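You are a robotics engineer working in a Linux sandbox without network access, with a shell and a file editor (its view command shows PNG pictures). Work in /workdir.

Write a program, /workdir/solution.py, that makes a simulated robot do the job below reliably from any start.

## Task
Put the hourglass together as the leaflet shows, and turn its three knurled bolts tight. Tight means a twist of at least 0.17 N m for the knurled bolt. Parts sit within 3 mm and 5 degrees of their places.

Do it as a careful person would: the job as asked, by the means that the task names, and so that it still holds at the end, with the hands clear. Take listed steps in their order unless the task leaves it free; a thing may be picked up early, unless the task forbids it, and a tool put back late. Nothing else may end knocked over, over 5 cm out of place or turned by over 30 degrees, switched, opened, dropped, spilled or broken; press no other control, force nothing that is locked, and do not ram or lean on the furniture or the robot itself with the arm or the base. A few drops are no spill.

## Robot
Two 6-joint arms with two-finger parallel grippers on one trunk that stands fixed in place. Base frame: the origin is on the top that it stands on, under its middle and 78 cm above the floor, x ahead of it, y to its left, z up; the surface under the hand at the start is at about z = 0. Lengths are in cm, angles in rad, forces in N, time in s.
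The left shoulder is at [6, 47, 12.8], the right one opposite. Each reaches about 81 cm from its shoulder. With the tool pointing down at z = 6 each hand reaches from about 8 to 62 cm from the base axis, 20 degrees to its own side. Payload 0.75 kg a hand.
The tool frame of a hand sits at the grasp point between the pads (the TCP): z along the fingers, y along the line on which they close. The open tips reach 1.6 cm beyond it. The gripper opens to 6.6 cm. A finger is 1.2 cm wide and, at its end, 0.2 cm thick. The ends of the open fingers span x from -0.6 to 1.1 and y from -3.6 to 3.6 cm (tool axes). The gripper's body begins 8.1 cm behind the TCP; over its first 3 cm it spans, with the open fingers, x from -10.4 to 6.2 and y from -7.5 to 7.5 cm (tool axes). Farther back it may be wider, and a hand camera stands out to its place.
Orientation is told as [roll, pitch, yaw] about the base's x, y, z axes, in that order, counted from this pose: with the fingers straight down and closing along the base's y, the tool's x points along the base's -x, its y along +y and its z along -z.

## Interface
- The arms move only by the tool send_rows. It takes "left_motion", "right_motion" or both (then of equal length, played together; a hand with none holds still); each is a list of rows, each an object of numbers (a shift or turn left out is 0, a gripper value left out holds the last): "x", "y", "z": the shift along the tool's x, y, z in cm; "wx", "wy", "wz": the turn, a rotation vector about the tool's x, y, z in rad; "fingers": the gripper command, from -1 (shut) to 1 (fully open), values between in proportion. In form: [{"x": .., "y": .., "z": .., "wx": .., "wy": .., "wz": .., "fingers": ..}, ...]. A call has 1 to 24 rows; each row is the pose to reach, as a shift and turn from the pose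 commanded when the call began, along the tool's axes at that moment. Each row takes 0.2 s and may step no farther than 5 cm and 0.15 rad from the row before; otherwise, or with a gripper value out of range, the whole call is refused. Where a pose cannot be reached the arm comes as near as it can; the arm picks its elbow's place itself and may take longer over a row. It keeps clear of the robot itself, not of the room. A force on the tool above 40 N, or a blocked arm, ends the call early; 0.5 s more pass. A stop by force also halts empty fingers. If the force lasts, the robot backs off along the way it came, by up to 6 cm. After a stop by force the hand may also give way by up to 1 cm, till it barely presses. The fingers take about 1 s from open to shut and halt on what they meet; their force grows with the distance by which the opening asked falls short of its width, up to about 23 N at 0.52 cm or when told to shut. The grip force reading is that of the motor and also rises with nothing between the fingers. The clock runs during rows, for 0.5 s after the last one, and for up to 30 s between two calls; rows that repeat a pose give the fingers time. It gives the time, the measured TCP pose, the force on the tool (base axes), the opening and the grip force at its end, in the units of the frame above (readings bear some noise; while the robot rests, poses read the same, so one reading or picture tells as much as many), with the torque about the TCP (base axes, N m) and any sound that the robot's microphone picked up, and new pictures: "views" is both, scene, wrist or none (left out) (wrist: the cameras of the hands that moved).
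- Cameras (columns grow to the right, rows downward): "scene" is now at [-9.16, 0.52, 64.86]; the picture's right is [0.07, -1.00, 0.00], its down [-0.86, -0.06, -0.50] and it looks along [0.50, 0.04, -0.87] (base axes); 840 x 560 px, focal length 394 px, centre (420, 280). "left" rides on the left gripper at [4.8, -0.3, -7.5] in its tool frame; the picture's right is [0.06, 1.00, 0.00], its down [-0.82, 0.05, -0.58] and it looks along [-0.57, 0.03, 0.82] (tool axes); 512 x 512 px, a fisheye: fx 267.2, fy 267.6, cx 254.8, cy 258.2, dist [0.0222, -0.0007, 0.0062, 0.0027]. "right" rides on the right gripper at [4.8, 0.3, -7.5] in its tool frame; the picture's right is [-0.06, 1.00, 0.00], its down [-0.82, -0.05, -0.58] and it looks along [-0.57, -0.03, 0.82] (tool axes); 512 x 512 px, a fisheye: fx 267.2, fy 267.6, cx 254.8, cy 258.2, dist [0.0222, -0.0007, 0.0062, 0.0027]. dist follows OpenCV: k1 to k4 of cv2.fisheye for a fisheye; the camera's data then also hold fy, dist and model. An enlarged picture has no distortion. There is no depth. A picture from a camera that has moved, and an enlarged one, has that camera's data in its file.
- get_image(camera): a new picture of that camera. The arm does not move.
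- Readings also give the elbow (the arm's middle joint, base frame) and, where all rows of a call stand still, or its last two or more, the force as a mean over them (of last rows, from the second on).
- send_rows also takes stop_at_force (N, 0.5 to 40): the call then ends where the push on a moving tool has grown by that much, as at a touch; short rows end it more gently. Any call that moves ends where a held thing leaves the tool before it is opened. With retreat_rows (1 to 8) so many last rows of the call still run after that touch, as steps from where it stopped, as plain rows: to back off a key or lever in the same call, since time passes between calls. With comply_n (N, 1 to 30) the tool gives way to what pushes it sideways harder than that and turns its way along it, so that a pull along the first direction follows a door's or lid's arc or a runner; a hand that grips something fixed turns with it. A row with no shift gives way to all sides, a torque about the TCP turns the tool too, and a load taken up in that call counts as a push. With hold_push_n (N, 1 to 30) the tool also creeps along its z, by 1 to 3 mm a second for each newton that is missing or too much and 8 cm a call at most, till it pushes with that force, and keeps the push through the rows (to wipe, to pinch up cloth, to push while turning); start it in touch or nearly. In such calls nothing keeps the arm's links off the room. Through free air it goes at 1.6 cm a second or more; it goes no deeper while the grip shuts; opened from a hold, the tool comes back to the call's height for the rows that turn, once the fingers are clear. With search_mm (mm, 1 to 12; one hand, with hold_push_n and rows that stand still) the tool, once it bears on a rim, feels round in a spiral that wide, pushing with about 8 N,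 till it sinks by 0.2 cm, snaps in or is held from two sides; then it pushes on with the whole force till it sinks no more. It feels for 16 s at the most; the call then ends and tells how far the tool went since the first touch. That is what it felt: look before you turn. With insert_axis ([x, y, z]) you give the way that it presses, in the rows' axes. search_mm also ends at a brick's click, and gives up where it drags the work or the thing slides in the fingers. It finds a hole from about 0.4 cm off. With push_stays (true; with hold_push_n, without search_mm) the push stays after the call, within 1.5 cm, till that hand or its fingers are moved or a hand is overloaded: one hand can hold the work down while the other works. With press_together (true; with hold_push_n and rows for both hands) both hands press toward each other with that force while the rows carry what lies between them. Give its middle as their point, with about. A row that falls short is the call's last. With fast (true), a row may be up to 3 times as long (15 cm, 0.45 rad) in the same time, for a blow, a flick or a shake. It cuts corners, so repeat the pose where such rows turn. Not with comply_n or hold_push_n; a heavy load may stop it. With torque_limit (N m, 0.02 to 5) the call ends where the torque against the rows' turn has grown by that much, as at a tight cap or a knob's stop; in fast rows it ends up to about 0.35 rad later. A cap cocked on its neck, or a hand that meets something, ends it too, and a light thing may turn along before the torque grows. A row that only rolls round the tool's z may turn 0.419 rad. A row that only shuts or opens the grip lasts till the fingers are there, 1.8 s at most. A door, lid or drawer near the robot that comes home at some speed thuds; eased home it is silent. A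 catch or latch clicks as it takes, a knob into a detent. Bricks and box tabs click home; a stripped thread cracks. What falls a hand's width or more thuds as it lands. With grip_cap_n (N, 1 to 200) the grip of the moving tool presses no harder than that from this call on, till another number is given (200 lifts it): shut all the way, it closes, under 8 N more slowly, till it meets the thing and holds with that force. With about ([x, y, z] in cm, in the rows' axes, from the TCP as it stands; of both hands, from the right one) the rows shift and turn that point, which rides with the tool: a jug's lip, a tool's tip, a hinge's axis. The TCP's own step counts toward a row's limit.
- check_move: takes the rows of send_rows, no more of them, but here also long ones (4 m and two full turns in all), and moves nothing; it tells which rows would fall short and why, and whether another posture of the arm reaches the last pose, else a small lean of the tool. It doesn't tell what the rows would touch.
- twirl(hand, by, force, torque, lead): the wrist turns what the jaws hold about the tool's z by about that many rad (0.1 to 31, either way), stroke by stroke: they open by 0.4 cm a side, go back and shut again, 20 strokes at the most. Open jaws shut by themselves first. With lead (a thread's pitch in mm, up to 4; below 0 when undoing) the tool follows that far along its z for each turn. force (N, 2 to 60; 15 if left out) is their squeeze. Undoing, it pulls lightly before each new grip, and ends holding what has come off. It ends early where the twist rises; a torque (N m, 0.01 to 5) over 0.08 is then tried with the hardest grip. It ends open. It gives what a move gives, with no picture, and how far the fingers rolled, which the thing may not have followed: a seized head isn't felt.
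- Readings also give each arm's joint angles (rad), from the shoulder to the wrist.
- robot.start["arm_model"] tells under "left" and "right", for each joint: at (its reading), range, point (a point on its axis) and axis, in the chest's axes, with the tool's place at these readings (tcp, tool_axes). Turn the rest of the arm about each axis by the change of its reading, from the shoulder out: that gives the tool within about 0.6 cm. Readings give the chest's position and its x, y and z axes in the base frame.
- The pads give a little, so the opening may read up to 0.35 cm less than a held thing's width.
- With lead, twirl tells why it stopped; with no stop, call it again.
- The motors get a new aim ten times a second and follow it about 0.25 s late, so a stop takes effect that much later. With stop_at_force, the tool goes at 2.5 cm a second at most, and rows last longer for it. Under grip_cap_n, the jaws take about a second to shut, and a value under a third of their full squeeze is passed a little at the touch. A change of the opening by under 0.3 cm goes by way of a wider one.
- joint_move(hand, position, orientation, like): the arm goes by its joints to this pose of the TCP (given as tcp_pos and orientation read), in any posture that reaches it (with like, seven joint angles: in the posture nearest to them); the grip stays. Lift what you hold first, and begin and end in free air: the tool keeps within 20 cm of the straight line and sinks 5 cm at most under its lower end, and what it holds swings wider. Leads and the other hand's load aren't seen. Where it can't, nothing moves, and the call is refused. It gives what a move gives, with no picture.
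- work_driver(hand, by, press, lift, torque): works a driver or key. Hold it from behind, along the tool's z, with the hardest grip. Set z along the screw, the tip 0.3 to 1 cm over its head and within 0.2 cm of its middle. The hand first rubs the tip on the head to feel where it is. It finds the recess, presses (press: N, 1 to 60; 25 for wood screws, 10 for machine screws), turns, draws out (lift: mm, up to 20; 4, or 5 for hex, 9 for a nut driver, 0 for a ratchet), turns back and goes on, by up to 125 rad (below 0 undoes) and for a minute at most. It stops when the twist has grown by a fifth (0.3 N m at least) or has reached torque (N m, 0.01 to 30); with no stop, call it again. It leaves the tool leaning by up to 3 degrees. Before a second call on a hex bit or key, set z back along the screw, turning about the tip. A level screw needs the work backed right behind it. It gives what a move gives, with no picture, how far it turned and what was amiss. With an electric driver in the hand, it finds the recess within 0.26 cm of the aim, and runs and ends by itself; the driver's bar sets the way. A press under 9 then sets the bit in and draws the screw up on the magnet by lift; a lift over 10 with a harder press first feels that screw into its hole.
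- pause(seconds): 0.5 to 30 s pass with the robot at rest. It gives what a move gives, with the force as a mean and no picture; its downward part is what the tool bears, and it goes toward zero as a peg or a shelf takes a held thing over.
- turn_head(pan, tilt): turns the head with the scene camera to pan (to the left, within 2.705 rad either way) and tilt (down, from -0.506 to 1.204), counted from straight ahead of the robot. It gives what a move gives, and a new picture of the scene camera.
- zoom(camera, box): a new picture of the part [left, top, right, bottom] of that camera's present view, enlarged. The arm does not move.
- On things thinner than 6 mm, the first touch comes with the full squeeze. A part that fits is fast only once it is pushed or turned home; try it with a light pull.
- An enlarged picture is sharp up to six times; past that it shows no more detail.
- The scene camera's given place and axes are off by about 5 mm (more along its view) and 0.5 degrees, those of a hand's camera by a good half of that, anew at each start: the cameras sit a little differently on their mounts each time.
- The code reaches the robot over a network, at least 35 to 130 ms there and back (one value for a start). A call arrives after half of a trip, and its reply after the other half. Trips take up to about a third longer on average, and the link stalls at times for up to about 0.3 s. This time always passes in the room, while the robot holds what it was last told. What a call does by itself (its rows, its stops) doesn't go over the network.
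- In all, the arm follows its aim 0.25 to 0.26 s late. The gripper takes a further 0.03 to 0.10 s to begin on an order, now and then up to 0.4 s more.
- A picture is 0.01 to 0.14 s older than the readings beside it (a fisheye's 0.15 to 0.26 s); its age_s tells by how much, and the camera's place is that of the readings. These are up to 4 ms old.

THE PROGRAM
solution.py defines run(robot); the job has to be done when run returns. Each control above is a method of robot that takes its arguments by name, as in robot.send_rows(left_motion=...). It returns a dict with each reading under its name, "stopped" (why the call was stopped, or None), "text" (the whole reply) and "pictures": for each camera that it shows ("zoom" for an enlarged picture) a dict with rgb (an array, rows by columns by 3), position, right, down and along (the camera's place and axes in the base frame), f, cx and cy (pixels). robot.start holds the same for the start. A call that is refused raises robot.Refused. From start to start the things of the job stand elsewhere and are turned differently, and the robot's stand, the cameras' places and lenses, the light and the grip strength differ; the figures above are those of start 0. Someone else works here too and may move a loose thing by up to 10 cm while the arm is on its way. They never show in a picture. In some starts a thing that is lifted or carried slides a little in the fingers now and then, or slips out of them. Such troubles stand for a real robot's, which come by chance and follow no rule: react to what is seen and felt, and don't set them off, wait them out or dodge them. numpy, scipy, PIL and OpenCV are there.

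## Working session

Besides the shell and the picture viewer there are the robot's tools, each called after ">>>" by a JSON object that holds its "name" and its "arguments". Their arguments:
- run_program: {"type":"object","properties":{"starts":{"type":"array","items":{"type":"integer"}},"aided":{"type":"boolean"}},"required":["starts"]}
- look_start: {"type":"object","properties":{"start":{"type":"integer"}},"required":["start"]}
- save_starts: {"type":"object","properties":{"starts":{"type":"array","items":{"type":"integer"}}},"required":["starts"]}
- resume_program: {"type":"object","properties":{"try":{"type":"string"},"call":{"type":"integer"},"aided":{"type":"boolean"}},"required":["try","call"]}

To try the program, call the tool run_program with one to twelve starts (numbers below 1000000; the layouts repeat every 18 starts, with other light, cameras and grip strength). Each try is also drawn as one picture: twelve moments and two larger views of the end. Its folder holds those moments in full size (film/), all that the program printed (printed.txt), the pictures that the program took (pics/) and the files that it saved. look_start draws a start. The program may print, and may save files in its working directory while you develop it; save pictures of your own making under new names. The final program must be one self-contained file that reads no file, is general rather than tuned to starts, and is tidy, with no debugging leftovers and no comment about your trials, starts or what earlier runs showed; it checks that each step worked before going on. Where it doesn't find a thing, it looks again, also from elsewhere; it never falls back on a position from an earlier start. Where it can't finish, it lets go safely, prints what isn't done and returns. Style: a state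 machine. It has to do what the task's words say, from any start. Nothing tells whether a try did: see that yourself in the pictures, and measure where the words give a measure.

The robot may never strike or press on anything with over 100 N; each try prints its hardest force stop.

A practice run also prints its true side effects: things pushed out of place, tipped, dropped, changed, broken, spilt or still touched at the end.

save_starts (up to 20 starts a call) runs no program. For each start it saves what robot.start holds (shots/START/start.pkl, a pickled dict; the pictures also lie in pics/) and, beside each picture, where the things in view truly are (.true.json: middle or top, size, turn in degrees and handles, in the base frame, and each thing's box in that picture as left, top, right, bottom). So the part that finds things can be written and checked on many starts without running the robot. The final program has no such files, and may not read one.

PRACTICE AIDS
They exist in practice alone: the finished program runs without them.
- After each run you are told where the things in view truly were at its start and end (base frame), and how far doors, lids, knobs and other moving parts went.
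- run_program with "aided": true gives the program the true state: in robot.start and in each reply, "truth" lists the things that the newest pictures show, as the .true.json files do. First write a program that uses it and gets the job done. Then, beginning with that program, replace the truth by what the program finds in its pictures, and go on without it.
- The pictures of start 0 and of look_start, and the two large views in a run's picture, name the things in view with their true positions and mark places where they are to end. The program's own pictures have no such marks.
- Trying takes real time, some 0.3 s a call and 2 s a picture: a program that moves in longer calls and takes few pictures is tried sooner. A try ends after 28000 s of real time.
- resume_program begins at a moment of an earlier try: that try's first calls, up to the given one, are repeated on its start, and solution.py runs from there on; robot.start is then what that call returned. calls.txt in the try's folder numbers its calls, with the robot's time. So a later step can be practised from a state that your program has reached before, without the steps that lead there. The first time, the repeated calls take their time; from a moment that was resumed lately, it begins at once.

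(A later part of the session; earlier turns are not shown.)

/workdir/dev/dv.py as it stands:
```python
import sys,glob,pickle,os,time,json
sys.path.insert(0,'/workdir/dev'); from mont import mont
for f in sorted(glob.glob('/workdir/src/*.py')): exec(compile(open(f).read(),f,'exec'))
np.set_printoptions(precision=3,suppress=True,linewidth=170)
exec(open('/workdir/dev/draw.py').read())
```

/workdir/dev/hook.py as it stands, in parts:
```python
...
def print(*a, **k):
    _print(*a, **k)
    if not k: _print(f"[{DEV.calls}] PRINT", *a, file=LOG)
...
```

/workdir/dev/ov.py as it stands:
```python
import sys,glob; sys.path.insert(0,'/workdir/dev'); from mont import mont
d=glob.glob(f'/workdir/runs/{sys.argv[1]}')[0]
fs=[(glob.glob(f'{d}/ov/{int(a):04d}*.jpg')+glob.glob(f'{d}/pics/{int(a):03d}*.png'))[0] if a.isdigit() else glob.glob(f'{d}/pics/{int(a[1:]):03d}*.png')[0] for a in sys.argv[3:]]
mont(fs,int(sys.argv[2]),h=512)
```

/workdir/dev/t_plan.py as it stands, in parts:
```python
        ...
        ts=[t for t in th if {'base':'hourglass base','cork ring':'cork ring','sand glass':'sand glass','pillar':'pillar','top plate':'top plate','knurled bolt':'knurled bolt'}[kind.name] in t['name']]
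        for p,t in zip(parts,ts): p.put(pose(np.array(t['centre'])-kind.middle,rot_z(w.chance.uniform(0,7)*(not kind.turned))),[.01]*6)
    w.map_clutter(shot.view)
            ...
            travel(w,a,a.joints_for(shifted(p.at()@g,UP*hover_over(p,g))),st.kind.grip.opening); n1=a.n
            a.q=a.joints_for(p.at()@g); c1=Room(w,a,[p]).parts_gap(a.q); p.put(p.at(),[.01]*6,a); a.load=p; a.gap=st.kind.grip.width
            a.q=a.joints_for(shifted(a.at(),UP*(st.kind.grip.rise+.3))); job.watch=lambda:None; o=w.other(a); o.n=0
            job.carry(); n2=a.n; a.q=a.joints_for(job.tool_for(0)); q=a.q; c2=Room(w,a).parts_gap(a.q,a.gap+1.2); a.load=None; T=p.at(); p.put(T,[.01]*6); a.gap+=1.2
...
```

```bash
cd /workdir; grep -v "  see " runs/016_start0/log.txt | cut -c1-260 | sed 's/\[.right joints allow a turn about the tool.s z of: /[/' | head -130
```

```text
[614 894s]   move l n=22 tip [29.02 36.88 25.69] err [-0.   -0.01  0.05] dq [-3. -2.  0.  4. -2. -1.] F [-0.6  0.5 -1.8] gap 6.58 0.0
[615 898s]   move r n=14 tip [ 27.96 -35.53  25.71] err [-0.03 -0.07  0.15] dq [ 4. -3. -3. -7.  3. 10.] F [-0.7  0.9 -2.1] gap 3.7 0.0
[616 898s]   BELIEF base [28.52 -5.22 -0.  ] yaw 2.2 [[33.1, -5.06, 9.64], [26.03, -1.36, 9.64], [26.4, -9.22, 9.67]]
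[617 898s]   TRUTH base [28.3, -5.4, 1.3] -88.0 t0; bolt [26.2, -9.3, 9.6] -83.0 t1; bolt [25.8, -1.5, 9.6] -65.0 t0; bolt [32.9, -5.2, 9.6] -38.0 t0
[618 903s]   move l n=15 tip [23.02  7.73 26.57] err [-0.05 -0.02 -0.01] dq [ 3. -1.  2. -4. -2. -1.] F [-1.3  2.3 -2.1] gap 6.58 0.0
[619 903s]   BELIEF base [28.52 -5.22 -0.  ] yaw 2.3 [[33.12, -5.04, 9.64], [26.04, -1.37, 9.59], [26.47, -9.23, 9.6]]
[620 908s]   move l n=14 tip [13.92  4.1  26.44] err [-0.08  0.01  0.07] dq [ 2.  1. -4.  0.  5. -2.] F [ 0.1  1.8 -0.4] gap 6.58 0.0
[621 908s]   BELIEF base [28.52 -5.22 -0.01] yaw 2.2 [[33.15, -5.05, 9.66], [26.1, -1.33, 9.58], [26.48, -9.2, 9.6]]
[622 914s]   move l n=19 tip [29.17 36.88 25.45] err [ 0.19 -0.02 -0.2 ] dq [-4.  6.  3.  1. -7. -5.] F [ 1.3 -1.9  1.6] gap 6.58 0.0
[623 918s]   move r n=10 tip [ 22.3  -17.42  26.64] err [0.15 0.17 0.12] dq [ -3.   9. -11.   2.   4.  -4.] F [ 0.4 -0.2  0.1] gap 6.54 0.1
[624 918s]   BELIEF base [28.52 -5.21 -0.  ] yaw 2.3 [[33.16, -5.02, 9.62], [26.1, -1.29, 9.59], [26.47, -9.15, 9.61]]
[625 923s]   move r n=16 tip [ 30.62 -22.23  26.12] err [ 0.02 -0.04 -0.21] dq [  5.   6.  -4. -12.   4.   9.] F [-0.6 -0.2 -0.6] gap 6.54 0.1
[626 923s]   BELIEF base [28.52 -5.21 -0.01] yaw 2.3 [[33.16, -4.99, 9.6], [26.07, -1.26, 9.59], [26.46, -9.13, 9.6]]
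[627 928s]   move r n=14 tip [ 27.83 -35.44  25.58] err [-0.09  0.07  0.  ] dq [ 5. -7.  6. -1. -7.  4.] F [1.7 0.6 0.6] gap 6.54 0.0
[628 932s]   move r n=16 tip [33.01 -4.89 19.93] err [-0.1   0.17  0.24] dq [  4.   7. -19.  -0.  14.   4.] F [-1.8 -3.9 -2.3] gap 4.2 0.1
[629 932s]   BELIEF base [28.51 -5.22 -0.01] yaw 2.3 [[33.13, -5.06, 9.61], [26.04, -1.32, 9.6], [26.43, -9.18, 9.61]]
[630 936s]   move r n=4 tip [32.83 -5.45 16.4 ] err [-0.1  -0.06  0.17] dq [ 1. -6.  5. -1. -1.  2.] F [-0.8 -2.9  0.4] gap 4.2 0.1
[631 937s]   inch r want [ 0.1   0.08 -0.17] got [0.12 0.13 0.  ] daim [ 0.  8.  0. -4. -9.  0.] dq [-0. -1.  1. -0. -9. -0.] F 0.0
[632 938s]   inch r want [-0.01 -0.06 -0.17] got [-0.03 -0.09 -0.09] daim [ 0.  3.  0. -1.  7.  0.] dq [-0.  1.  1. -1.  4. -0.] F -0.9
[633 938s]   BELIEF base [28.51 -5.22 -0.01] yaw 2.3 [[33.13, -5.05, 9.6], [26.04, -1.31, 9.6], [26.43, -9.17, 9.61]]
[634 938s] CHECK every row is in reach
[635 938s] CHECK every row is in reach
[635 938s]   start lag [  1.  -4. -11.  -3.   1.   2.] T [0.04 0.03 0.02] F [-1.6 -3.4 -0.9] gap 4.2 0.0 tcp [33.12 -5.06 16.75]  []
[636 941s]   free -2.2 lag [  1. -11.  -5.  -2.  -4. -11.] T [ 0.04 -0.05 -0.01] F [-3.6 -4.9 -2.1] gap 4.2 0.0 tcp [33.18 -5.1  16.64]  [[5.236, -0.873]"]
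[637 941s]   BELIEF base [28.52 -5.21 -0.01] yaw 2.7 [[33.13, -4.96, 9.6], [25.99, -1.32, 9.6], [26.47, -9.21, 9.62]]
[637 941s]    axis off [ 0.   -0.11 -0.15]
[638 944s]   free 2.2 lag [ 1. -9. -7.  0.  1. 14.] T [-0.04 -0.01 -0.03] F [-1.2 -1.9 -0.1] gap 4.2 0.0 tcp [33.2  -5.02 16.64]  [[2.967, -2.967]"]
[639 944s]   BELIEF base [28.53 -5.21 -0.01] yaw 2.6 [[33.16, -5.05, 9.6], [26.06, -1.26, 9.65], [26.39, -9.16, 9.61]]
[639 944s]    axis off [ 0.03 -0.03 -0.05]
[640 947s]   free 2.2 lag [  3. -12.  -3.   1.   0.  14.] T [0.08 0.   0.01] F [-2.5 -3.1 -1.8] gap 4.2 0.0 tcp [33.31 -5.01 16.61]  [[0.698, -5.236]"]
[641 947s]   BELIEF base [28.52 -5.21 -0.01] yaw 2.3 [[33.13, -5.08, 9.6], [26.07, -1.22, 9.65], [26.32, -9.13, 9.61]]
[641 947s]    axis off [ 0.02 -0.23 -0.15]
[642 950s]   free -2.2 lag [  3. -11.  -5.  -3.   0.  -8.] T [-0.03 -0.03 -0.02] F [-1.9 -3.1 -1. ] gap 4.2 0.1 tcp [33.23 -5.04 16.61]  [[2.967, -2.967]"]
[643 950s]   BELIEF base [28.52 -5.22 -0.01] yaw 2.4 [[33.18, -4.99, 9.59], [25.96, -1.33, 9.66], [26.37, -9.22, 9.61]]
[643 950s]    axis off [-0.   -0.   -0.04]
[644 954s]   free -2.2 lag [  4. -15.   1.  -1.  -4.  -0.] T [-0.02  0.   -0.01] F [1.3 1.8 1.5] gap 4.2 0.0 tcp [33.34 -5.04 16.59]  [[5.236, -0.873]"]
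[645 954s]   BELIEF base [28.52 -5.22 -0.01] yaw 2.5 [[33.16, -5.0, 9.66], [25.96, -1.32, 9.64], [26.36, -9.21, 9.61]]
[645 954s]    axis off [-0.14 -0.08 -0.19]
[646 956s]   fingers r 0.00 -> 2.42 f 22.9 shift [ 0.03  0.02 -0.04]
[646 956s]   shut lag [  4. -14.  -1.   0.   0.   2.] T [0.01 0.05 0.  ] F [0.2 0.4 3.9] gap 2.42 22.9 tcp [33.36 -5.04 16.56]  [[5.236, -0.873]"]
[647 957s]   stroke 0.0 lag [  5. -15.  -1.   1.  -6.  16.] T [-0.02  0.04  0.05] F [-1.5 -2.1  0.5] gap 2.42 23.6 tcp [33.36 -5.16 16.54]  [[4.014, -1.92]"]
[648 958s]   stroke 0.1 lag [  3. -15.  -2.  -3.  -7.  19.] T [0.02 0.09 0.04] F [-1.5 -0.8  2.7] gap 2.42 22.8 tcp [33.2  -5.12 16.52]  [[2.967, -2.967]"]
[649 960s]   stroke 0.2 lag [  1. -16.   1.  -6.  -6.  19.] T [ 0.18 -0.02  0.02] F [-3.  -2.1 -3.6] gap 2.42 23.2 tcp [33.08 -4.92 16.51]  [[1.92, -4.189]"]
[650 961s]   stroke 0.3 lag [  1. -17.   3.  -5.  -3.  19.] T [-0.04  0.16  0.  ] F [1.2 2.1 0.7] gap 2.41 22.7 tcp [33.17 -4.86 16.55]  [[0.698, -5.236]"]
[651 962s]   fingers r 3.60 -> 3.59 f 0.0 shift [ 0.03 -0.06 -0.01]
[651 962s]   open lag [  1. -19.   5.  -4.  -7.   9.] T [ 0.07 -0.03  0.01] F [-1.3 -3.  -0.3] gap 3.59 0.0 tcp [33.19 -4.92 16.54]  [[0.698, -5.236]"]
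[653 965s]   BELIEF base [28.58 -5.29 -0.01] yaw 3.6 [[33.19, -4.83, 9.56], [25.98, -1.53, 9.64], [26.64, -9.41, 9.61]]
[654 965s]   TRUTH base [28.5, -5.5, 1.3] -85.0 t0; bolt [26.5, -9.7, 9.6] -83.0 t0; bolt [25.9, -1.7, 9.6] -63.0 t0; bolt [33.1, -5.1, 9.5] 72.0 t0
[654 965s]    axis off [ 0.02 -0.13 -0.35]
[655 968s]   fingers r 0.00 -> 2.39 f 23.1 shift [0.   0.02 0.01]
[655 968s]   shut lag [  2. -19.   1.  -0.  -2.   2.] T [-0.09  0.   -0.05] F [-0.7 -0.9 -0.8] gap 2.39 23.1 tcp [33.21 -4.86 16.34]  [[5.236, -0.873]"]
[656 969s]   stroke 1.0 lag [  2. -19.   1.   1.  -1.  13.] T [0.07 0.02 0.04] F [-0.6 -1.4  0.4] gap 2.39 23.0 tcp [33.29 -4.94 16.37]  [[4.014, -1.92]"]
[657 970s]   stroke 1.1 lag [  2. -18.  -1.  -1.  -0.  10.] T [0.06 0.1  0.02] F [0.6 1.1 0.1] gap 2.39 22.7 tcp [33.27 -4.93 16.35]  [[2.967, -2.967]"]
[658 971s]   stroke 1.2 lag [  3. -18.  -2.  -3.   0.  19.] T [0.05 0.07 0.04] F [ 1.2  0.9 -1.1] gap 2.39 23.6 tcp [33.26 -4.94 16.34]  [[1.92, -4.189]"]
[659 972s]   stroke 1.3 lag [  3. -20.   2.  -2.  -3.  17.] T [0.   0.12 0.03] F [-0.9 -2.5  0.2] gap 2.39 22.7 tcp [33.27 -4.94 16.34]  [[0.698, -5.236]"]
[660 974s]   fingers r 3.60 -> 3.6 f 0.1 shift [ 0.01 -0.01  0.1 ]
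[660 974s]   open lag [  3. -21.   6.  -2.  -7.   5.] T [ 0.08 -0.03  0.  ] F [-3.2 -2.4 -1.3] gap 3.6 0.1 tcp [33.28 -4.95 16.44]  [[0.698, -5.236]"]
[662 977s]   BELIEF base [28.63 -5.36 -0.01] yaw 4.6 [[33.21, -4.84, 9.48], [25.99, -1.63, 9.64], [26.73, -9.5, 9.61]]
[663 977s]   TRUTH base [28.5, -5.5, 1.3] -85.0 t0; bolt [26.5, -9.7, 9.6] -83.0 t0; bolt [25.9, -1.7, 9.6] -63.0 t0; bolt [33.1, -5.1, 9.5] -180.0 t0
[663 977s]    axis off [-0.03 -0.14 -0.32]
[664 979s]   fingers r 0.00 -> 2.39 f 23.1 shift [-0.02  0.02  0.03]
[664 979s]   shut lag [  3. -20.   2.  -1.  -5.  -1.] T [ 0.   -0.04 -0.01] F [-2.3 -2.8  0.5] gap 2.39 23.1 tcp [33.25 -4.94 16.31]  [[5.236, -0.873]"]
[665 980s]   stroke 2.0 lag [  3. -21.   2.  -0.  -4.  12.] T [0.01 0.15 0.07] F [-1.1 -1.1 -0.3] gap 2.39 22.6 tcp [33.29 -4.97 16.33]  [[4.014, -1.92]"]
[666 982s]   stroke 2.1 lag [  3. -22.   4.  -1.  -6.  18.] T [0.06 0.05 0.01] F [0.9 0.2 0.2] gap 2.39 22.6 tcp [33.28 -4.97 16.32]  [[2.967, -2.967]"]
[667 983s]   stroke 2.2 lag [  3. -20.   1.  -2.  -3.  14.] T [0.16 0.02 0.04] F [-0.6 -2.9 -0.6] gap 2.39 23.1 tcp [33.27 -4.96 16.31]  [[1.92, -4.189]"]
[668 984s]   stroke 2.3 lag [  3. -22.   3.  -2.  -5.  18.] T [0.   0.1  0.01] F [-0.3 -1.6  0.5] gap 2.39 22.9 tcp [33.28 -4.96 16.3 ]  [[0.698, -5.236]"]
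[669 986s]   fingers r 3.60 -> 3.6 f 0.1 shift [ 0.02 -0.   -0.01]
[669 986s]   open lag [  2. -23.   4.   2.  -6.   4.] T [-0.02  0.06  0.03] F [-0.3 -0.2 -1. ] gap 3.6 0.1 tcp [33.29 -4.96 16.29]  [[0.698, -5.236]"]
[671 988s]   BELIEF base [28.65 -5.35 -0.01] yaw 4.0 [[33.24, -4.93, 9.45], [26.13, -1.55, 9.64], [26.66, -9.44, 9.61]]
[672 988s]   TRUTH base [28.5, -5.5, 1.3] -85.0 t0; bolt [26.5, -9.7, 9.6] -83.0 t0; bolt [25.9, -1.7, 9.6] -63.0 t0; bolt [33.1, -5.2, 9.4] -72.0 t0
[672 988s]    axis off [ 0.01 -0.   -0.48]
[673 991s]   fingers r 0.00 -> 2.39 f 22.7 shift [-0.05 -0.04  0.02]
[673 991s]   shut lag [  3. -22.  -0.  -0.  -4.   0.] T [ 0.02 -0.09 -0.03] F [-0.7 -0.8  0. ] gap 2.39 22.7 tcp [33.25 -5.   16.12]  [[5.236, -0.873]"]
[674 992s]   stroke 3.0 lag [  4. -21.  -3.  -3.  -1.  22.] T [-0.17  0.16  0.03] F [-0.2  2.4 -0.9] gap 2.39 22.9 tcp [33.26 -4.98 16.15]  [[4.014, -1.92]"]
[675 993s]   stroke 3.1 lag [  4. -22.  -2.  -1.  -3.  16.] T [0.   0.2  0.02] F [0.4 0.3 0.7] gap 2.39 23.3 tcp [33.3  -5.04 16.15]  [[2.967, -2.967]"]
[676 994s]   stroke 3.2 lag [  4. -21.  -3.  -2.  -3.  16.] T [0.07 0.08 0.01] F [ 0.5 -0.2  1.5] gap 2.39 23.0 tcp [33.3  -5.05 16.15]  [[1.92, -4.189]"]
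[677 996s]   stroke 3.3 lag [  4. -22.  -3.  -0.  -4.  11.] T [0.01 0.18 0.01] F [ 0.1 -1.5  0.3] gap 2.39 22.9 tcp [33.3  -5.07 16.14]  [[0.698, -5.236]"]
[678 997s]   fingers r 3.60 -> 3.58 f 0.1 shift [ 0.03  0.06 -0.02]
[678 997s]   open lag [  4. -22.  -2.  -1.  -1.   6.] T [-0.08  0.06  0.03] F [1.2 1.8 0.4] gap 3.58 0.1 tcp [33.33 -5.01 16.12]  [[0.698, -5.236]"]
[680 1000s]   BELIEF base [28.68 -5.4  -0.01] yaw 3.9 [[33.23, -4.97, 9.37], [26.12, -1.6, 9.64], [26.67, -9.49, 9.61]]
[681 1000s]   TRUTH base [28.5, -5.6, 1.3] -86.0 t0; bolt [26.5, -9.7, 9.6] -84.0 t0; bolt [25.9, -1.8, 9.6] -64.0 t0; bolt [33.1, -5.3, 9.4] 36.0 t0
[681 1000s]    axis off [-0.04  0.   -0.27]
[682 1002s]   fingers r 0.00 -> 2.39 f 22.7 shift [ 0.08 -0.04 -0.03]
[682 1002s]   shut lag [  5. -23.   3.   1.  -6.  -2.] T [-0.11  0.03 -0.05] F [0.5 0.8 7.1] gap 2.39 22.7 tcp [33.4  -5.04 16.19]  [[5.236, -0.873]"]
[683 1003s]   stroke 4.0 lag [  6. -22.   1.  -0.  -6.  17.] T [-0.14  0.11  0.05] F [ 0.  -2.4  3. ] gap 2.39 23.1 tcp [33.39 -5.1  16.22]  [[4.014, -1.92]"]
[684 1005s]   stroke 4.1 lag [  4. -21.   1.   0.  -6.  19.] T [ 0.04  0.14 -0.01] F [-0.3 -1.3  2.5] gap 2.39 22.9 tcp [33.32 -5.07 16.24]  [[2.967, -2.967]"]
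[685 1006s]   stroke 4.2 lag [  3. -21.   0.   0.  -5.  15.] T [-0.02  0.1   0.03] F [-0.2 -2.   0.9] gap 2.39 22.8 tcp [33.3  -5.04 16.23]  [[1.92, -4.189]"]
[686 1007s]   stroke 4.3 lag [  5. -24.   5.  -1.  -9.   8.] T [-0.06  0.15  0.04] F [ 0.5 -0.6  1.4] gap 2.39 23.4 tcp [33.35 -5.04 16.22]  [[0.698, -5.236]"]
[687 1008s]   fingers r 3.60 -> 3.58 f 0.0 shift [ 0.07  0.09 -0.01]
[687 1008s]   open lag [  5. -24.   4.   0.  -2.   5.] T [-0.07  0.05 -0.02] F [1.1 1.5 1.2] gap 3.58 0.0 tcp [33.41 -4.95 16.21]  [[0.698, -5.236]"]
[689 1011s]   BELIEF base [28.72 -5.46 -0.01] yaw 4.1 [[33.29, -5.01, 9.33], [26.17, -1.67, 9.65], [26.76, -9.56, 9.61]]
[690 1011s]   TRUTH base [28.6, -5.7, 1.3] -86.0 t0; bolt [26.6, -9.8, 9.6] -83.0 t0; bolt [26.0, -1.9, 9.6] -63.0 t0; bolt [33.2, -5.3, 9.3] 145.0 t0
[690 1011s]    axis off [ 0.11  0.06 -0.29]
[691 1014s]   fingers r 0.00 -> 2.4 f 23.5 shift [ 0.17  0.01 -0.09]
[691 1014s]   shut lag [  5. -23.  -0.   2.   1.  -1.] T [0.08 0.07 0.  ] F [1.9 0.6 5.6] gap 2.4 23.5 tcp [33.43 -4.96 16.07]  [[5.236, -0.873]"]
[692 1015s]   stroke 5.0 lag [  6. -23.  -2.   2.  -3.  15.] T [-0.04 -0.05  0.06] F [ 0.3 -1.6  0. ] gap 2.39 22.6 tcp [33.44 -5.13 16.08]  [[4.014, -1.92]"]
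[693 1016s]   stroke 5.1 lag [  7. -22.  -4.   0.  -1.  16.] T [-0.02  0.07  0.07] F [ 0.9 -0.2  1.9] gap 2.39 23.2 tcp [33.45 -5.13 16.07]  [[2.967, -2.967]"]
[694 1017s]   stroke 5.2 lag [  6. -21.  -4.   1.  -2.  20.] T [0.11 0.05 0.03] F [ 0.1 -3.7 -0.8] gap 2.39 22.9 tcp [33.42 -5.14 16.09]  [[1.92, -4.189]"]
[695 1019s]   stroke 5.3 lag [  6. -23.  -2.   1.  -4.  12.] T [0.06 0.02 0.09] F [-0.8 -3.4 -2. ] gap 2.39 22.6 tcp [33.42 -5.15 16.09]  [[0.698, -5.236]"]
[696 1020s]   fingers r 3.60 -> 3.58 f 0.0 shift [-0.09  0.11  0.03]
[696 1020s]   open lag [  4. -25.   2.   1.  -7.   7.] T [-0.03  0.04  0.05] F [ 0.6 -0.1  1.1] gap 3.58 0.0 tcp [33.33 -5.04 16.12]  [[0.698, -5.236]"]
[698 1023s]   BELIEF base [28.81 -5.51 -0.01] yaw 4.6 [[33.39, -5.02, 9.32], [26.24, -1.78, 9.65], [26.93, -9.66, 9.61]]
[699 1023s]   TRUTH base [28.7, -5.8, 1.3] -85.0 t0; bolt [26.7, -9.9, 9.6] -83.0 t0; bolt [26.1, -2.0, 9.6] -63.0 t0; bolt [33.3, -5.4, 9.3] -104.0 t0
[699 1023s]    axis off [ 0.25  0.11 -0.37]
[700 1025s]   fingers r 0.00 -> 2.39 f 23.3 shift [ 0.07 -0.1   0.02]
[700 1025s]   shut lag [  5. -22.  -2.   2.  -3.   1.] T [ 0.1  -0.06 -0.04] F [-1.2 -3.4  0.2] gap 2.39 23.3 tcp [33.32 -5.05 16.1 ]  [[5.236, -0.873]"]
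[701 1027s]   stroke 6.0 lag [  6. -22.  -2.   1.  -1.  15.] T [-0.03  0.06  0.  ] F [1.7 1.3 0.3] gap 2.39 23.2 tcp [33.46 -5.08 16.1 ]  [[4.014, -1.92]"]
[702 1028s]   stroke 6.1 lag [  9. -23.  -2.   1.  -1.  21.] T [-0.11  0.16  0.04] F [3.  2.2 7.3] gap 2.39 22.7 tcp [33.56 -5.14 16.08]  [[2.967, -2.967]"]
[703 1029s]   stroke 6.2 lag [  9. -21.  -5.   2.   1.  18.] T [0.02 0.16 0.07] F [3.1 0.3 6.1] gap 2.38 22.6 tcp [33.56 -5.18 16.09]  [[1.92, -4.189]"]
[704 1030s]   stroke 6.3 lag [  9. -22.  -3.   0.  -4.  13.] T [ 0.1  -0.08  0.07] F [-2.2 -4.1 -0.9] gap 2.38 22.8 tcp [33.51 -5.2  16.11]  [[0.698, -5.236]"]
[705 1032s]   fingers r 3.60 -> 3.59 f 0.0 shift [-0.12  0.08  0.01]
[705 1032s]   open lag [  6. -22.  -2.   0.  -4.  10.] T [-0.06  0.04  0.  ] F [-0.7 -0.8 -0.6] gap 3.59 0.0 tcp [33.39 -5.12 16.12]  [[0.698, -5.236]"]
[707 1034s]   BELIEF base [28.86 -5.6  -0.01] yaw 4.8 [[33.43, -5.07, 9.27], [26.26, -1.87, 9.65], [26.99, -9.74, 9.61]]
[708 1034s]   TRUTH base [28.7, -5.8, 1.3] -85.0 t0; bolt [26.8, -10.0, 9.6] -83.0 t0; bolt [26.1, -2.0, 9.6] -63.0 t0; bolt [33.3, -5.4, 9.2] 8.0 t0
[708 1034s]    axis off [ 0.27  0.16 -0.28]
[709 1037s]   fingers r 0.00 -> 2.37 f 22.9 shift [ 0.06 -0.08 -0.04]
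[709 1037s]   shut lag [  4. -22.  -1.   2.  -3.  -2.] T [ 0.19 -0.02 -0.03] F [ 1.4 -0.2  0.3] gap 2.37 22.9 tcp [33.33 -5.   16.08]  [[5.236, -0.873]"]
[710 1038s]   stroke 7.0 lag [  5. -22.  -2.   1.  -1.  15.] T [0.11 0.06 0.06] F [2.5 1.4 0.4] gap 2.37 23.2 tcp [33.38 -5.01 16.11]  [[4.712, -1.222]"]
[711 1039s]   stroke 7.1 lag [  5. -22.  -3.   3.   2.  13.] T [ 0.09 -0.07  0.06] F [1.9 0.4 0. ] gap 2.37 22.8 tcp [33.45 -5.03 16.08]  [[4.363, -1.571]"]
[712 1040s]   stroke 7.2 lag [  7. -21.  -5.   2.   3.   8.] T [0.06 0.02 0.05] F [2.6 2.9 0.6] gap 2.34 22.3 tcp [33.51 -5.11 16.07]  [[4.014, -2.094]"]
[713 1040s]   stroke 7.3 lag [  8. -22.  -3.   3.   1.  20.] T [-0.07  0.09  0.11] F [2.  1.2 0.1] gap 2.34 22.7 tcp [33.55 -5.13 16.07]  [[3.491, -2.443]"]
[714 1041s]   stroke 7.4 lag [  9. -22.  -3.   2.   1.  20.] T [-0.06  0.35  0.11] F [4.7 1.9 3.2] gap 2.34 22.9 tcp [33.6  -5.15 16.09]  [[3.142, -2.793]"]
[715 1042s]   stroke 7.5 lag [  9. -21.  -4.   3.   2.  15.] T [0.03 0.11 0.07] F [ 0.8 -2.2 -0.5] gap 2.34 22.7 tcp [33.64 -5.16 16.11]  [[2.793, -3.142]"]
[716 1043s]   stroke 7.6 lag [ 10. -21.  -3.   3.   1.  16.] T [ 0.02 -0.03  0.07] F [ 0.2 -2.9  0.1] gap 2.34 22.5 tcp [33.64 -5.17 16.12]  [[2.269, -3.665]"]
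[717 1044s]   stroke 7.7 lag [  9. -22.  -2.   5.  -1.  20.] T [ 0.13 -0.03  0.02] F [ 0.1 -3.  -0.9] gap 2.34 23.4 tcp [33.63 -5.19 16.13]  [[1.92, -4.014]"]
[718 1044s]   stroke 7.8 lag [  9. -21.  -3.   4.  -1.  16.] T [ 0.08 -0.08  0.05] F [ 0.3 -2.5  1.9] gap 2.34 23.1 tcp [33.59 -5.2  16.14]  [[1.571, -4.363]"]
[719 1045s]   stroke 7.9 lag [  9. -21.  -3.   4.  -2.  19.] T [ 0.05 -0.01  0.06] F [-0.2 -2.1  1.7] gap 2.38 22.9 tcp [33.59 -5.22 16.15]  [[1.222, -4.887]"]
[720 1046s]   stroke 7.10 lag [  9. -21.  -2.   3.  -4.  21.] T [ 0.02 -0.08  0.06] F [-0.6 -3.1  0.6] gap 2.38 23.0 tcp [33.56 -5.24 16.16]  [[0.698, -5.236]"]
[721 1047s]   fingers r 3.60 -> 3.59 f 0.0 shift [-0.13  0.13  0.01]
[721 1047s]   open lag [  8. -22.  -0.  -2.  -4.   4.] T [-0.02 -0.01  0.04] F [-1.4 -0.6 -0.3] gap 3.59 0.0 tcp [33.43 -5.11 16.16]  [[0.698, -5.236]"]
```

```bash
cd /workdir; grep -v "  see " runs/016_start0/log.txt | cut -c1-260 | sed 's/\[.right joints allow a turn about the tool.s z of: /[/' | sed -n 131,175p; python3 dev/ov.py 016_start0 4 637 653 689 723 | head; ls runs/016_start0/ov | tail -3
```

```text
[723 1050s]   BELIEF base [28.96 -5.72 -0.01] yaw 5.6 [[33.54, -5.11, 9.23], [26.32, -2.03, 9.65], [27.19, -9.89, 9.61]]
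[724 1050s]   TRUTH base [28.8, -5.9, 1.3] -84.0 t0; bolt [26.9, -10.1, 9.6] -82.0 t0; bolt [26.2, -2.2, 9.6] -62.0 t0; bolt [33.4, -5.5, 9.1] 118.0 t0
[724 1050s]    axis off [ 0.3   0.16 -0.25]
[725 1053s]   fingers r 0.00 -> 2.41 f 22.9 shift [-0.03 -0.1  -0.  ]
[725 1053s]   shut lag [  5. -21.  -2.   2.  -4.  -2.] T [ 0.11 -0.08 -0.03] F [-1.8 -3.4 -0.4] gap 2.41 22.9 tcp [33.33 -5.03 16.1 ]  [[5.236, -0.873]"]
[726 1054s]   stroke 8.0 lag [  6. -23.   1.  -0.  -5.  18.] T [0.08 0.02 0.05] F [1.  0.4 0.7] gap 2.41 22.7 tcp [33.39 -5.04 16.14]  [[4.712, -1.222]"]
[727 1054s]   stroke 8.1 lag [  7. -23.  -1.   3.  -2.  16.] T [0.07 0.03 0.01] F [ 3.   0.8 -0.1] gap 2.41 23.1 tcp [33.51 -5.1  16.12]  [[4.363, -1.571]"]
[728 1055s]   stroke 8.2 lag [  8. -23.  -2.   4.  -0.  17.] T [-0.03  0.15  0.02] F [4.  1.4 1.5] gap 2.41 22.7 tcp [33.6  -5.14 16.09]  [[4.014, -2.094]"]
[729 1056s]   stroke 8.3 lag [  9. -21.  -4.   3.   5.  18.] T [-0.1   0.09  0.06] F [4.9 3.7 6.3] gap 2.41 23.0 tcp [33.67 -5.12 16.1 ]  [[3.491, -2.443]"]
[730 1057s]   stroke 8.4 lag [ 11. -21.  -5.   5.   6.  21.] T [0.02 0.04 0.13] F [4.6 1.1 1.7] gap 2.41 22.6 tcp [33.75 -5.17 16.08]  [[3.142, -2.793]"]
[731 1058s]   stroke 8.5 lag [ 12. -20.  -6.   5.   7.  24.] T [0.   0.1  0.14] F [4.6 1.2 4.7] gap 2.4 22.9 tcp [33.79 -5.2  16.08]  [[2.793, -3.142]"]
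[732 1058s]   stroke 8.6 lag [ 11. -19.  -7.   7.   7.  25.] T [0.07 0.02 0.21] F [3.6 0.5 6.7] gap 2.4 23.0 tcp [33.8  -5.25 16.1 ]  [[2.269, -3.665]"]
[733 1059s]   stroke 8.7 lag [ 11. -17. -11.   7.   6.  33.] T [ 0.05 -0.02  0.22] F [ 1.6 -2.6  2.5] gap 2.4 23.0 tcp [33.75 -5.31 16.09]  [[1.92, -4.014]"]
[734 1060s]   stroke 8.8 lag [ 10. -19.  -7.   5.  -2.  21.] T [ 0.01 -0.08  0.08] F [-1.5 -3.8 -0.8] gap 2.43 22.9 tcp [33.62 -5.34 16.1 ]  [[1.571, -4.363]"]
[735 1061s]   stroke 8.9 lag [  8. -18.  -9.   4.  -4.  34.] T [-0.09  0.08  0.22] F [-2.4 -5.8  6.5] gap 2.44 22.9 tcp [33.46 -5.34 16.13]  [[1.222, -4.887]"]
[736 1062s]   stroke 8.10 lag [  6. -19.  -6.  -0.  -8.  32.] T [-0.12  0.08  0.25] F [-3.  -5.1  3.9] gap 2.41 22.9 tcp [33.29 -5.25 16.16]  [[0.698, -5.236]"]
[737 1063s]   fingers r 3.60 -> 3.6 f 0.0 shift [0.   0.06 0.01]
[737 1063s]   open lag [  5. -18.  -7.  -0.  -5.   3.] T [-0.06  0.06  0.  ] F [-1.2 -2.1 -1. ] gap 3.6 0.0 tcp [33.28 -5.19 16.17]  [[0.698, -5.236]"]
[739 1066s]   BELIEF base [28.79 -5.59 -0.01] yaw 5.2 [[33.31, -5.3, 9.24], [26.35, -1.64, 9.65], [26.56, -9.57, 9.6]]
[740 1066s]   TRUTH base [28.3, -5.5, 1.3] -92.0 t0; bolt [25.8, -9.4, 9.6] -90.0 t0; bolt [26.2, -1.5, 9.6] -70.0 t0; bolt [32.9, -5.7, 9.1] -72.0 t0
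[740 1066s]    axis off [-0.2   0.46  0.09]
[741 1069s]   fingers r 0.00 -> 2.33 f 22.6 shift [ 0.11 -0.18 -0.13]
[741 1069s]   shut lag [  8. -17.  -3.   3.  -2.   1.] T [0.08 0.05 0.  ] F [ 1.1 -0.9  1.9] gap 2.33 22.6 tcp [33.68 -5.3  16.32]  [[5.236, -0.873]"]
[742 1070s]   stroke 9.0 lag [ 15. -19.  -1.   9.  -0.  19.] T [-0.06 -0.01  0.08] F [ 4.8 -1.9  4.2] gap 1.98 22.6 tcp [34.   -5.41 16.32]  [[4.712, -1.222]"]
[743 1071s]   CALL send_rows {} -> stopped in row 1 (right hand): the held thing left the tool; the commanded pose is now the measured one | right joints allow a turn about the tool's z of: [4.363, -1.571] stopped in row 1 (right hand): the held thing left the
[743 1071s] Traceback (most recent call last):
  File "solution.py", line 1797, in run
    if "experiment" in globals(): experiment(job)
                                  ~~~~~~~~~~^^^^^
  File "solution.py", line 1850, in experiment
    arm.roll(1.1 if k < 7 else 0.4); state(arm, f"stroke {k}.{j}")
    ~~~~~~~~^^^^^^^^^^^^^^^^^^^^^^^
  File "solution.py", line 966, in roll
    self.check(reply)
    ~~~~~~~~~~^^^^^^^
  File "solution.py", line 869, in check
    raise Trouble(f"the {self.side} arm stopped short: {reply['stopped'] or 'out of reach'}")
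<run_path>.Trouble: the right arm stopped short: stopped in row 1 (right hand): the held thing left the tool; the commanded pose is now the measured one

0707_right.jpg
0723_right.jpg
0739_right.jpg
```

View /tmp/a.png

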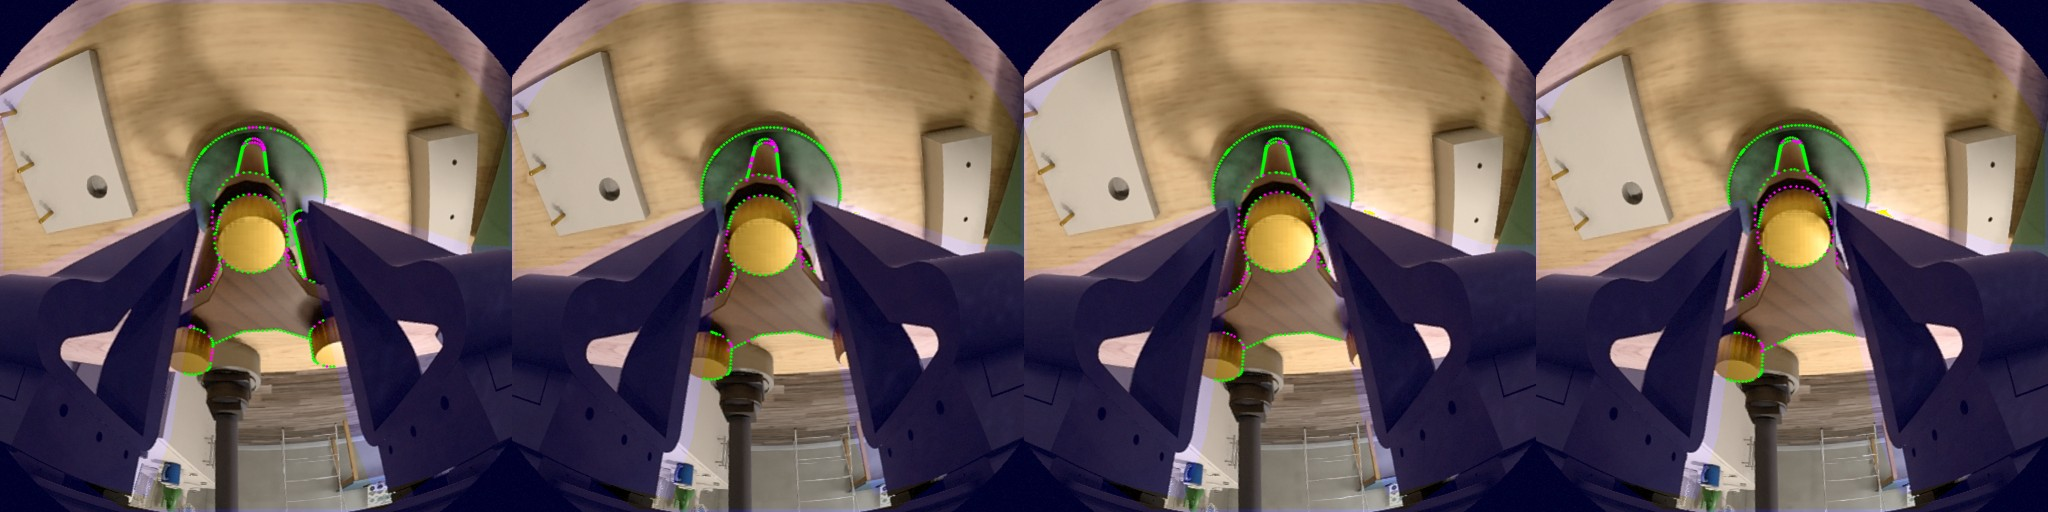

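```bash
cd /workdir
python3 dev/ov.py 015_start0 4 481 482 484 485 491 492 523 524; sed -n '/^\[48[1-5] /p;/^\[49[12] /p;/^\[52[34] /p' runs/015_start0/log.txt | cut -c1-170
```

```text
[481 697s]   see r pillar 3: True n 50 sup 0.68 sur 0.8 dbt 1.6 off [ 0.01 -0.02 -0.  ] [0.001 0.    0.   ] (wide 0.80)
[481 697s]   see r top plate 1: True n 62 sup 0.61 sur 0.9 dbt 19.7 off [-0.01 -0.02 -0.19] [-0.019  0.001 -0.007] JOLT from 0.23
[481 697s]   see r knurled bolt 3: True n 74 sup 0.97 sur 0.1 dbt 3.4 off [ 0. -0. -0.] [-0.  0.  0.] 
[482 697s]   see l pillar 3: True n 41 sup 0.71 sur 0.3 dbt 1.6 off [ 0.    0.01 -0.  ] [ 0. -0.  0.] (wide 0.71)
[482 697s]   see l top plate 1: True n 132 sup 0.69 sur 2.7 dbt 6.4 off [-0.04  0.01  0.15] [ 0.014 -0.003  0.004] (wide 0.67)
[482 697s]   see l knurled bolt 3: True n 31 sup 0.84 sur 0.3 dbt 2.0 off [ 0.01  0.   -0.01] [ 0. -0. -0.] (wide 0.85)
[482 697s]   MISS [-0.015  0.003 13.395] lean [0.013 0.03 ]  [True, True]
[482 697s] STATE enter step 8 cpu 38 right knurled bolt 3
[483 701s]   inch r want [ 0.   0.  -0.2] got [-0.03  0.16  0.12] daim [ 0. 28.  0.  0.  0.  0.] dq [-0. -3.  3.  2. -7.  2.] F -0.2 off 0.165 h 0.42
[483 701s] STATE peck step 8 cpu 38 right knurled bolt 3
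[484 701s]   see r pillar 3: True n 51 sup 0.84 sur 0.3 dbt 3.7 off [-0.02 -0.01 -0.01] [-0.  0.  0.] (wide 0.85)
[484 701s]   see r top plate 1: True n 62 sup 0.53 sur 0.5 dbt 2.8 off [ 0.01 -0.01 -0.02] [ 0.  0. -0.] (wide 0.56)
[484 701s]   see r knurled bolt 3: True n 74 sup 0.97 sur 0.1 dbt 3.3 off [-0.  0. -0.] [-0.  0.  0.] 
[485 701s]   see l pillar 3: True n 31 sup 0.94 sur 0.3 dbt 1.5 off [ 0.    0.   -0.01] [ 0. -0.  0.] (wide 0.97)
[485 701s]   see l top plate 1: True n 132 sup 0.70 sur 1.0 dbt 1.7 off [-0.01 -0.01  0.02] [ 0.001 -0.     0.001] (wide 0.65)
[485 701s]   see l knurled bolt 3: True n 40 sup 0.82 sur 0.5 dbt 2.5 off [ 0.01  0.01 -0.01] [ 0. -0. -0.] (wide 0.90)
[485 701s]   MISS [-0.026  0.171 13.524] lean [0.013 0.022]  [True, True]
[485 701s] STATE centre step 8 cpu 40 right knurled bolt 3
[491 708s]   see r pillar 3: True n 55 sup 0.94 sur 0.6 dbt 4.2 off [-0.01 -0.04 -0.02] [-0.001  0.    -0.   ] 
[491 708s]   see r top plate 1: True n 62 sup 0.69 sur 1.2 dbt 19.6 off [ 0.05 -0.08 -0.19] [-0.036 -0.02   0.007] JOLT from 0.48
[491 708s]   see r knurled bolt 3: True n 66 sup 0.97 sur 0.4 dbt 3.2 off [0.01 0.01 0.  ] [ 0.    -0.001 -0.   ] 
[492 708s]   see l pillar 3: True n 31 sup 0.97 sur 2.2 dbt 1.7 off [-0.02 -0.03 -0.  ] [ 0.004 -0.002 -0.   ] (wide 0.97)
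[492 708s]   see l top plate 1: True n 131 sup 0.60 sur 3.0 dbt 6.1 off [-0.05  0.07  0.23] [ 0.029  0.016 -0.   ] (wide 0.69)
[492 708s]   see l knurled bolt 3: True n 32 sup 0.94 sur 0.3 dbt 3.0 off [-0.01 -0.    0.  ] [-0.     0.001  0.   ] (wide 0.87)
[492 708s]   MISS [ 0.053 -0.311 13.294] lean [0.013 0.04 ]  [True, True]
[492 708s] STATE centre step 8 cpu 42 right knurled bolt 3
[523 748s]   see r pillar 3: True n 62 sup 0.61 sur 0.6 dbt 4.3 off [ 0.    0.   -0.01] [ 0.003 -0.002 -0.   ] (wide 0.75)
[523 748s]   see r top plate 1: False n 61 sup 0.36 sur 3.0 dbt 4.2 off [0.23 0.03 0.12] [ 0.002 -0.004 -0.002] (wide 0.56)
[523 748s]   see r knurled bolt 3: True n 74 sup 0.95 sur 0.1 dbt 3.4 off [ 0.01  0.   -0.  ] [ 0. -0.  0.] 
[524 748s]   see l pillar 3: True n 31 sup 0.77 sur 0.3 dbt 1.9 off [-0.    0.01 -0.  ] [ 0.001 -0.    -0.   ] (wide 0.94)
[524 748s]   see l top plate 1: True n 136 sup 0.65 sur 0.3 dbt 2.0 off [-0.   -0.    0.01] [-0.     0.001  0.   ] (wide 0.67)
[524 748s]   see l knurled bolt 3: True n 32 sup 0.91 sur 1.3 dbt 2.4 off [-0.03 -0.01  0.03] [-0.001  0.002  0.   ] (wide 0.87)
[524 748s]   MISS [-0.111 -0.204 13.299] lean [0.018 0.038]  [True, True]
```

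View /tmp/a.png

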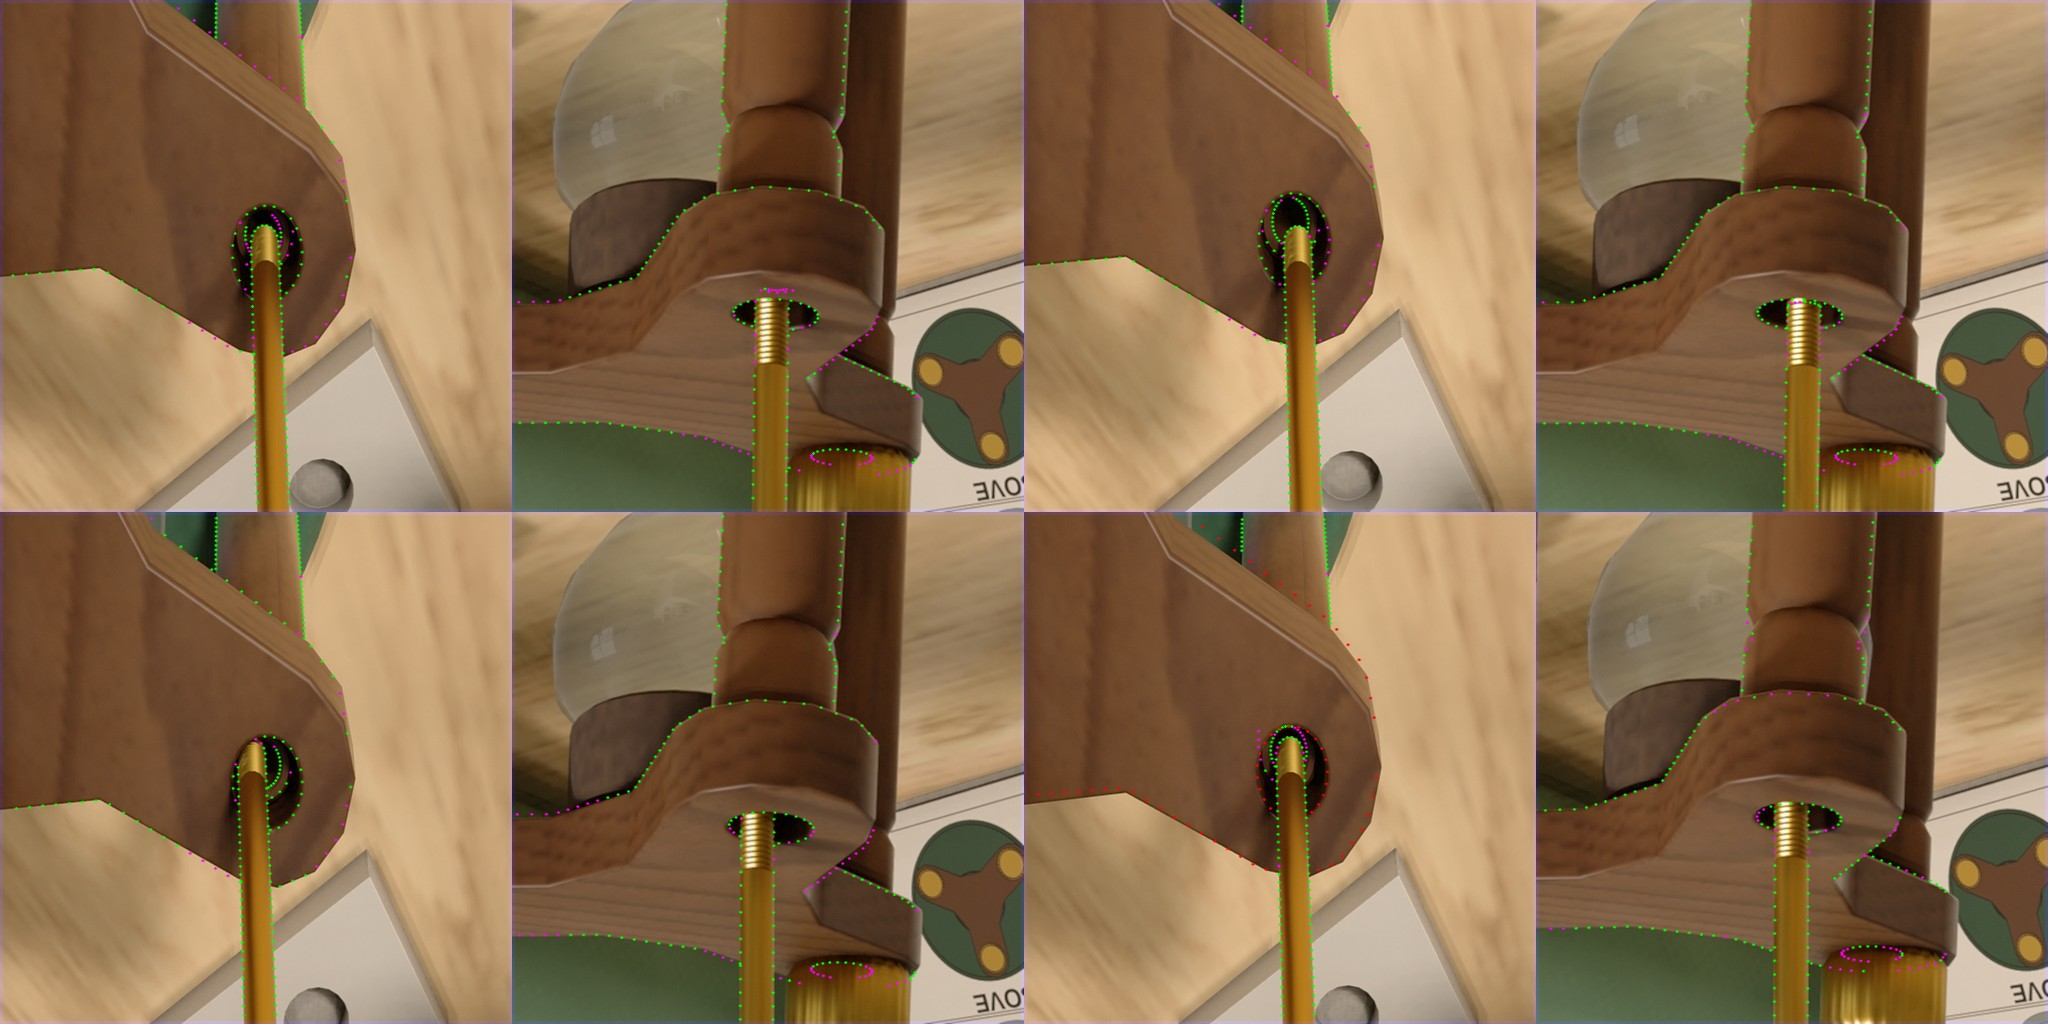

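```bash
cd /workdir; sed -i 's/\[\.01\]\*6)/[.01]*6,LOOSE)/g; s/\[\.01\]\*6,a)/[.01]*6,LOOSE,a)/; s/job.watch=lambda:None/job.watch=lambda *a,**k:None/' dev/t_plan.py; (python3 dev/t_plan.py 0 1 2 3 4 5 6 7 8 > /tmp/p1.txt 2>&1 & python3 dev/t_plan.py 9 10 11 12 13 14 15 16 17 > /tmp/p2.txt 2>&1; wait); cat /tmp/p1.txt /tmp/p2.txt | grep -E "^[0-9]|FAIL|turn|missing|Error" | cut -c1-70 | awk '/^[0-9]/{printf "\n%s:",$1; next} /turn/{printf " %s %s q4=%s |",$2,$4,$(NF-1); next} {printf " %s |",$0}'; echo; python3 - <<'E'
import json
for k in range(18):
    th=json.load(open(f'/workdir/shots/{k}/pics/000_scene.true.json'))['things']
    print(k,[t['centre'][:2] for t in th if 'base' in t['name']],end='; ')
E
```

```text
0: r 0.000 q4=-0. | r 0.000 q4=0. | l 0.000 q4=-0. |
1: r 0.000 q4=-0. | l 0.000 q4=0. | l 0.000 q4=0. |
2: r 0.000 q4=0. | r 0.000 q4=0. | r 0.000 q4=0. |
3: r 0.000 q4=-0. | r 0.000 q4=-0. | r 0.000 q4=-0. |
4: r 0.000 q4=0. | r 0.000 q4=-0. | l 0.000 q4=0. |
5: r 0.000 q4=0. | r 0.000 q4=-0. | l 0.000 q4=0. |
6: r 0.000 q4=0. | r 0.000 q4=-0. | l 0.000 q4=-0. |
7: r 0.000 q4=-0. | r 0.000 q4=0. | l 0.000 q4=-0. |
8: r 0.000 q4=-0. | l 0.000 q4=0. | l 0.000 q4=0. |
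9: r 0.000 q4=-0. | r 0.000 q4=0. | l 0.000 q4=-0. |
10: r 0.000 q4=0. | r 0.000 q4=-0. | l 0.000 q4=-0. |
11: r 0.000 q4=-0. | l 0.000 q4=-0. | l 0.000 q4=0. |
12: r 0.000 q4=0. | r 0.000 q4=0. | l 0.000 q4=0. |
13: r 0.000 q4=-0. | r 0.000 q4=-0. | r 0.000 q4=0. |
14: r 0.000 q4=0. | l 0.000 q4=-0. | l 0.000 q4=0. |
15: l 0.000 q4=-0. | l 0.000 q4=0. | l 0.000 q4=0. |
16: r 0.000 q4=0. | r 0.000 q4=0. | r 0.000 q4=-0. |
17: r 0.000 q4=0. | r 0.000 q4=-0. | l 0.000 q4=-0. |
0 [[28.3, -5.4]]; 1 [[29.4, -1.1]]; 2 [[26.1, -9.0]]; 3 [[29.7, -6.3]]; 4 [[28.0, -2.4]]; 5 [[26.5, -2.8]]; 6 [[24.2, -5.7]]; 7 [[22.0, -3.5]]; 8 [[28.6, -1.1]]; 9 [[27.8, -6.1]]; 10 [[24.1, -2.9]]; 11 [[22.6, -2.9]]; 12 [[30.0, -2.0]]; 13 [[29.1, -7.1]]; 14 [[24.9, -2.0]]; 15 [[25.9, 2.7]]; 16 [[26.0, -9.1]]; 17 [[30.2, -2.3]]; 
```

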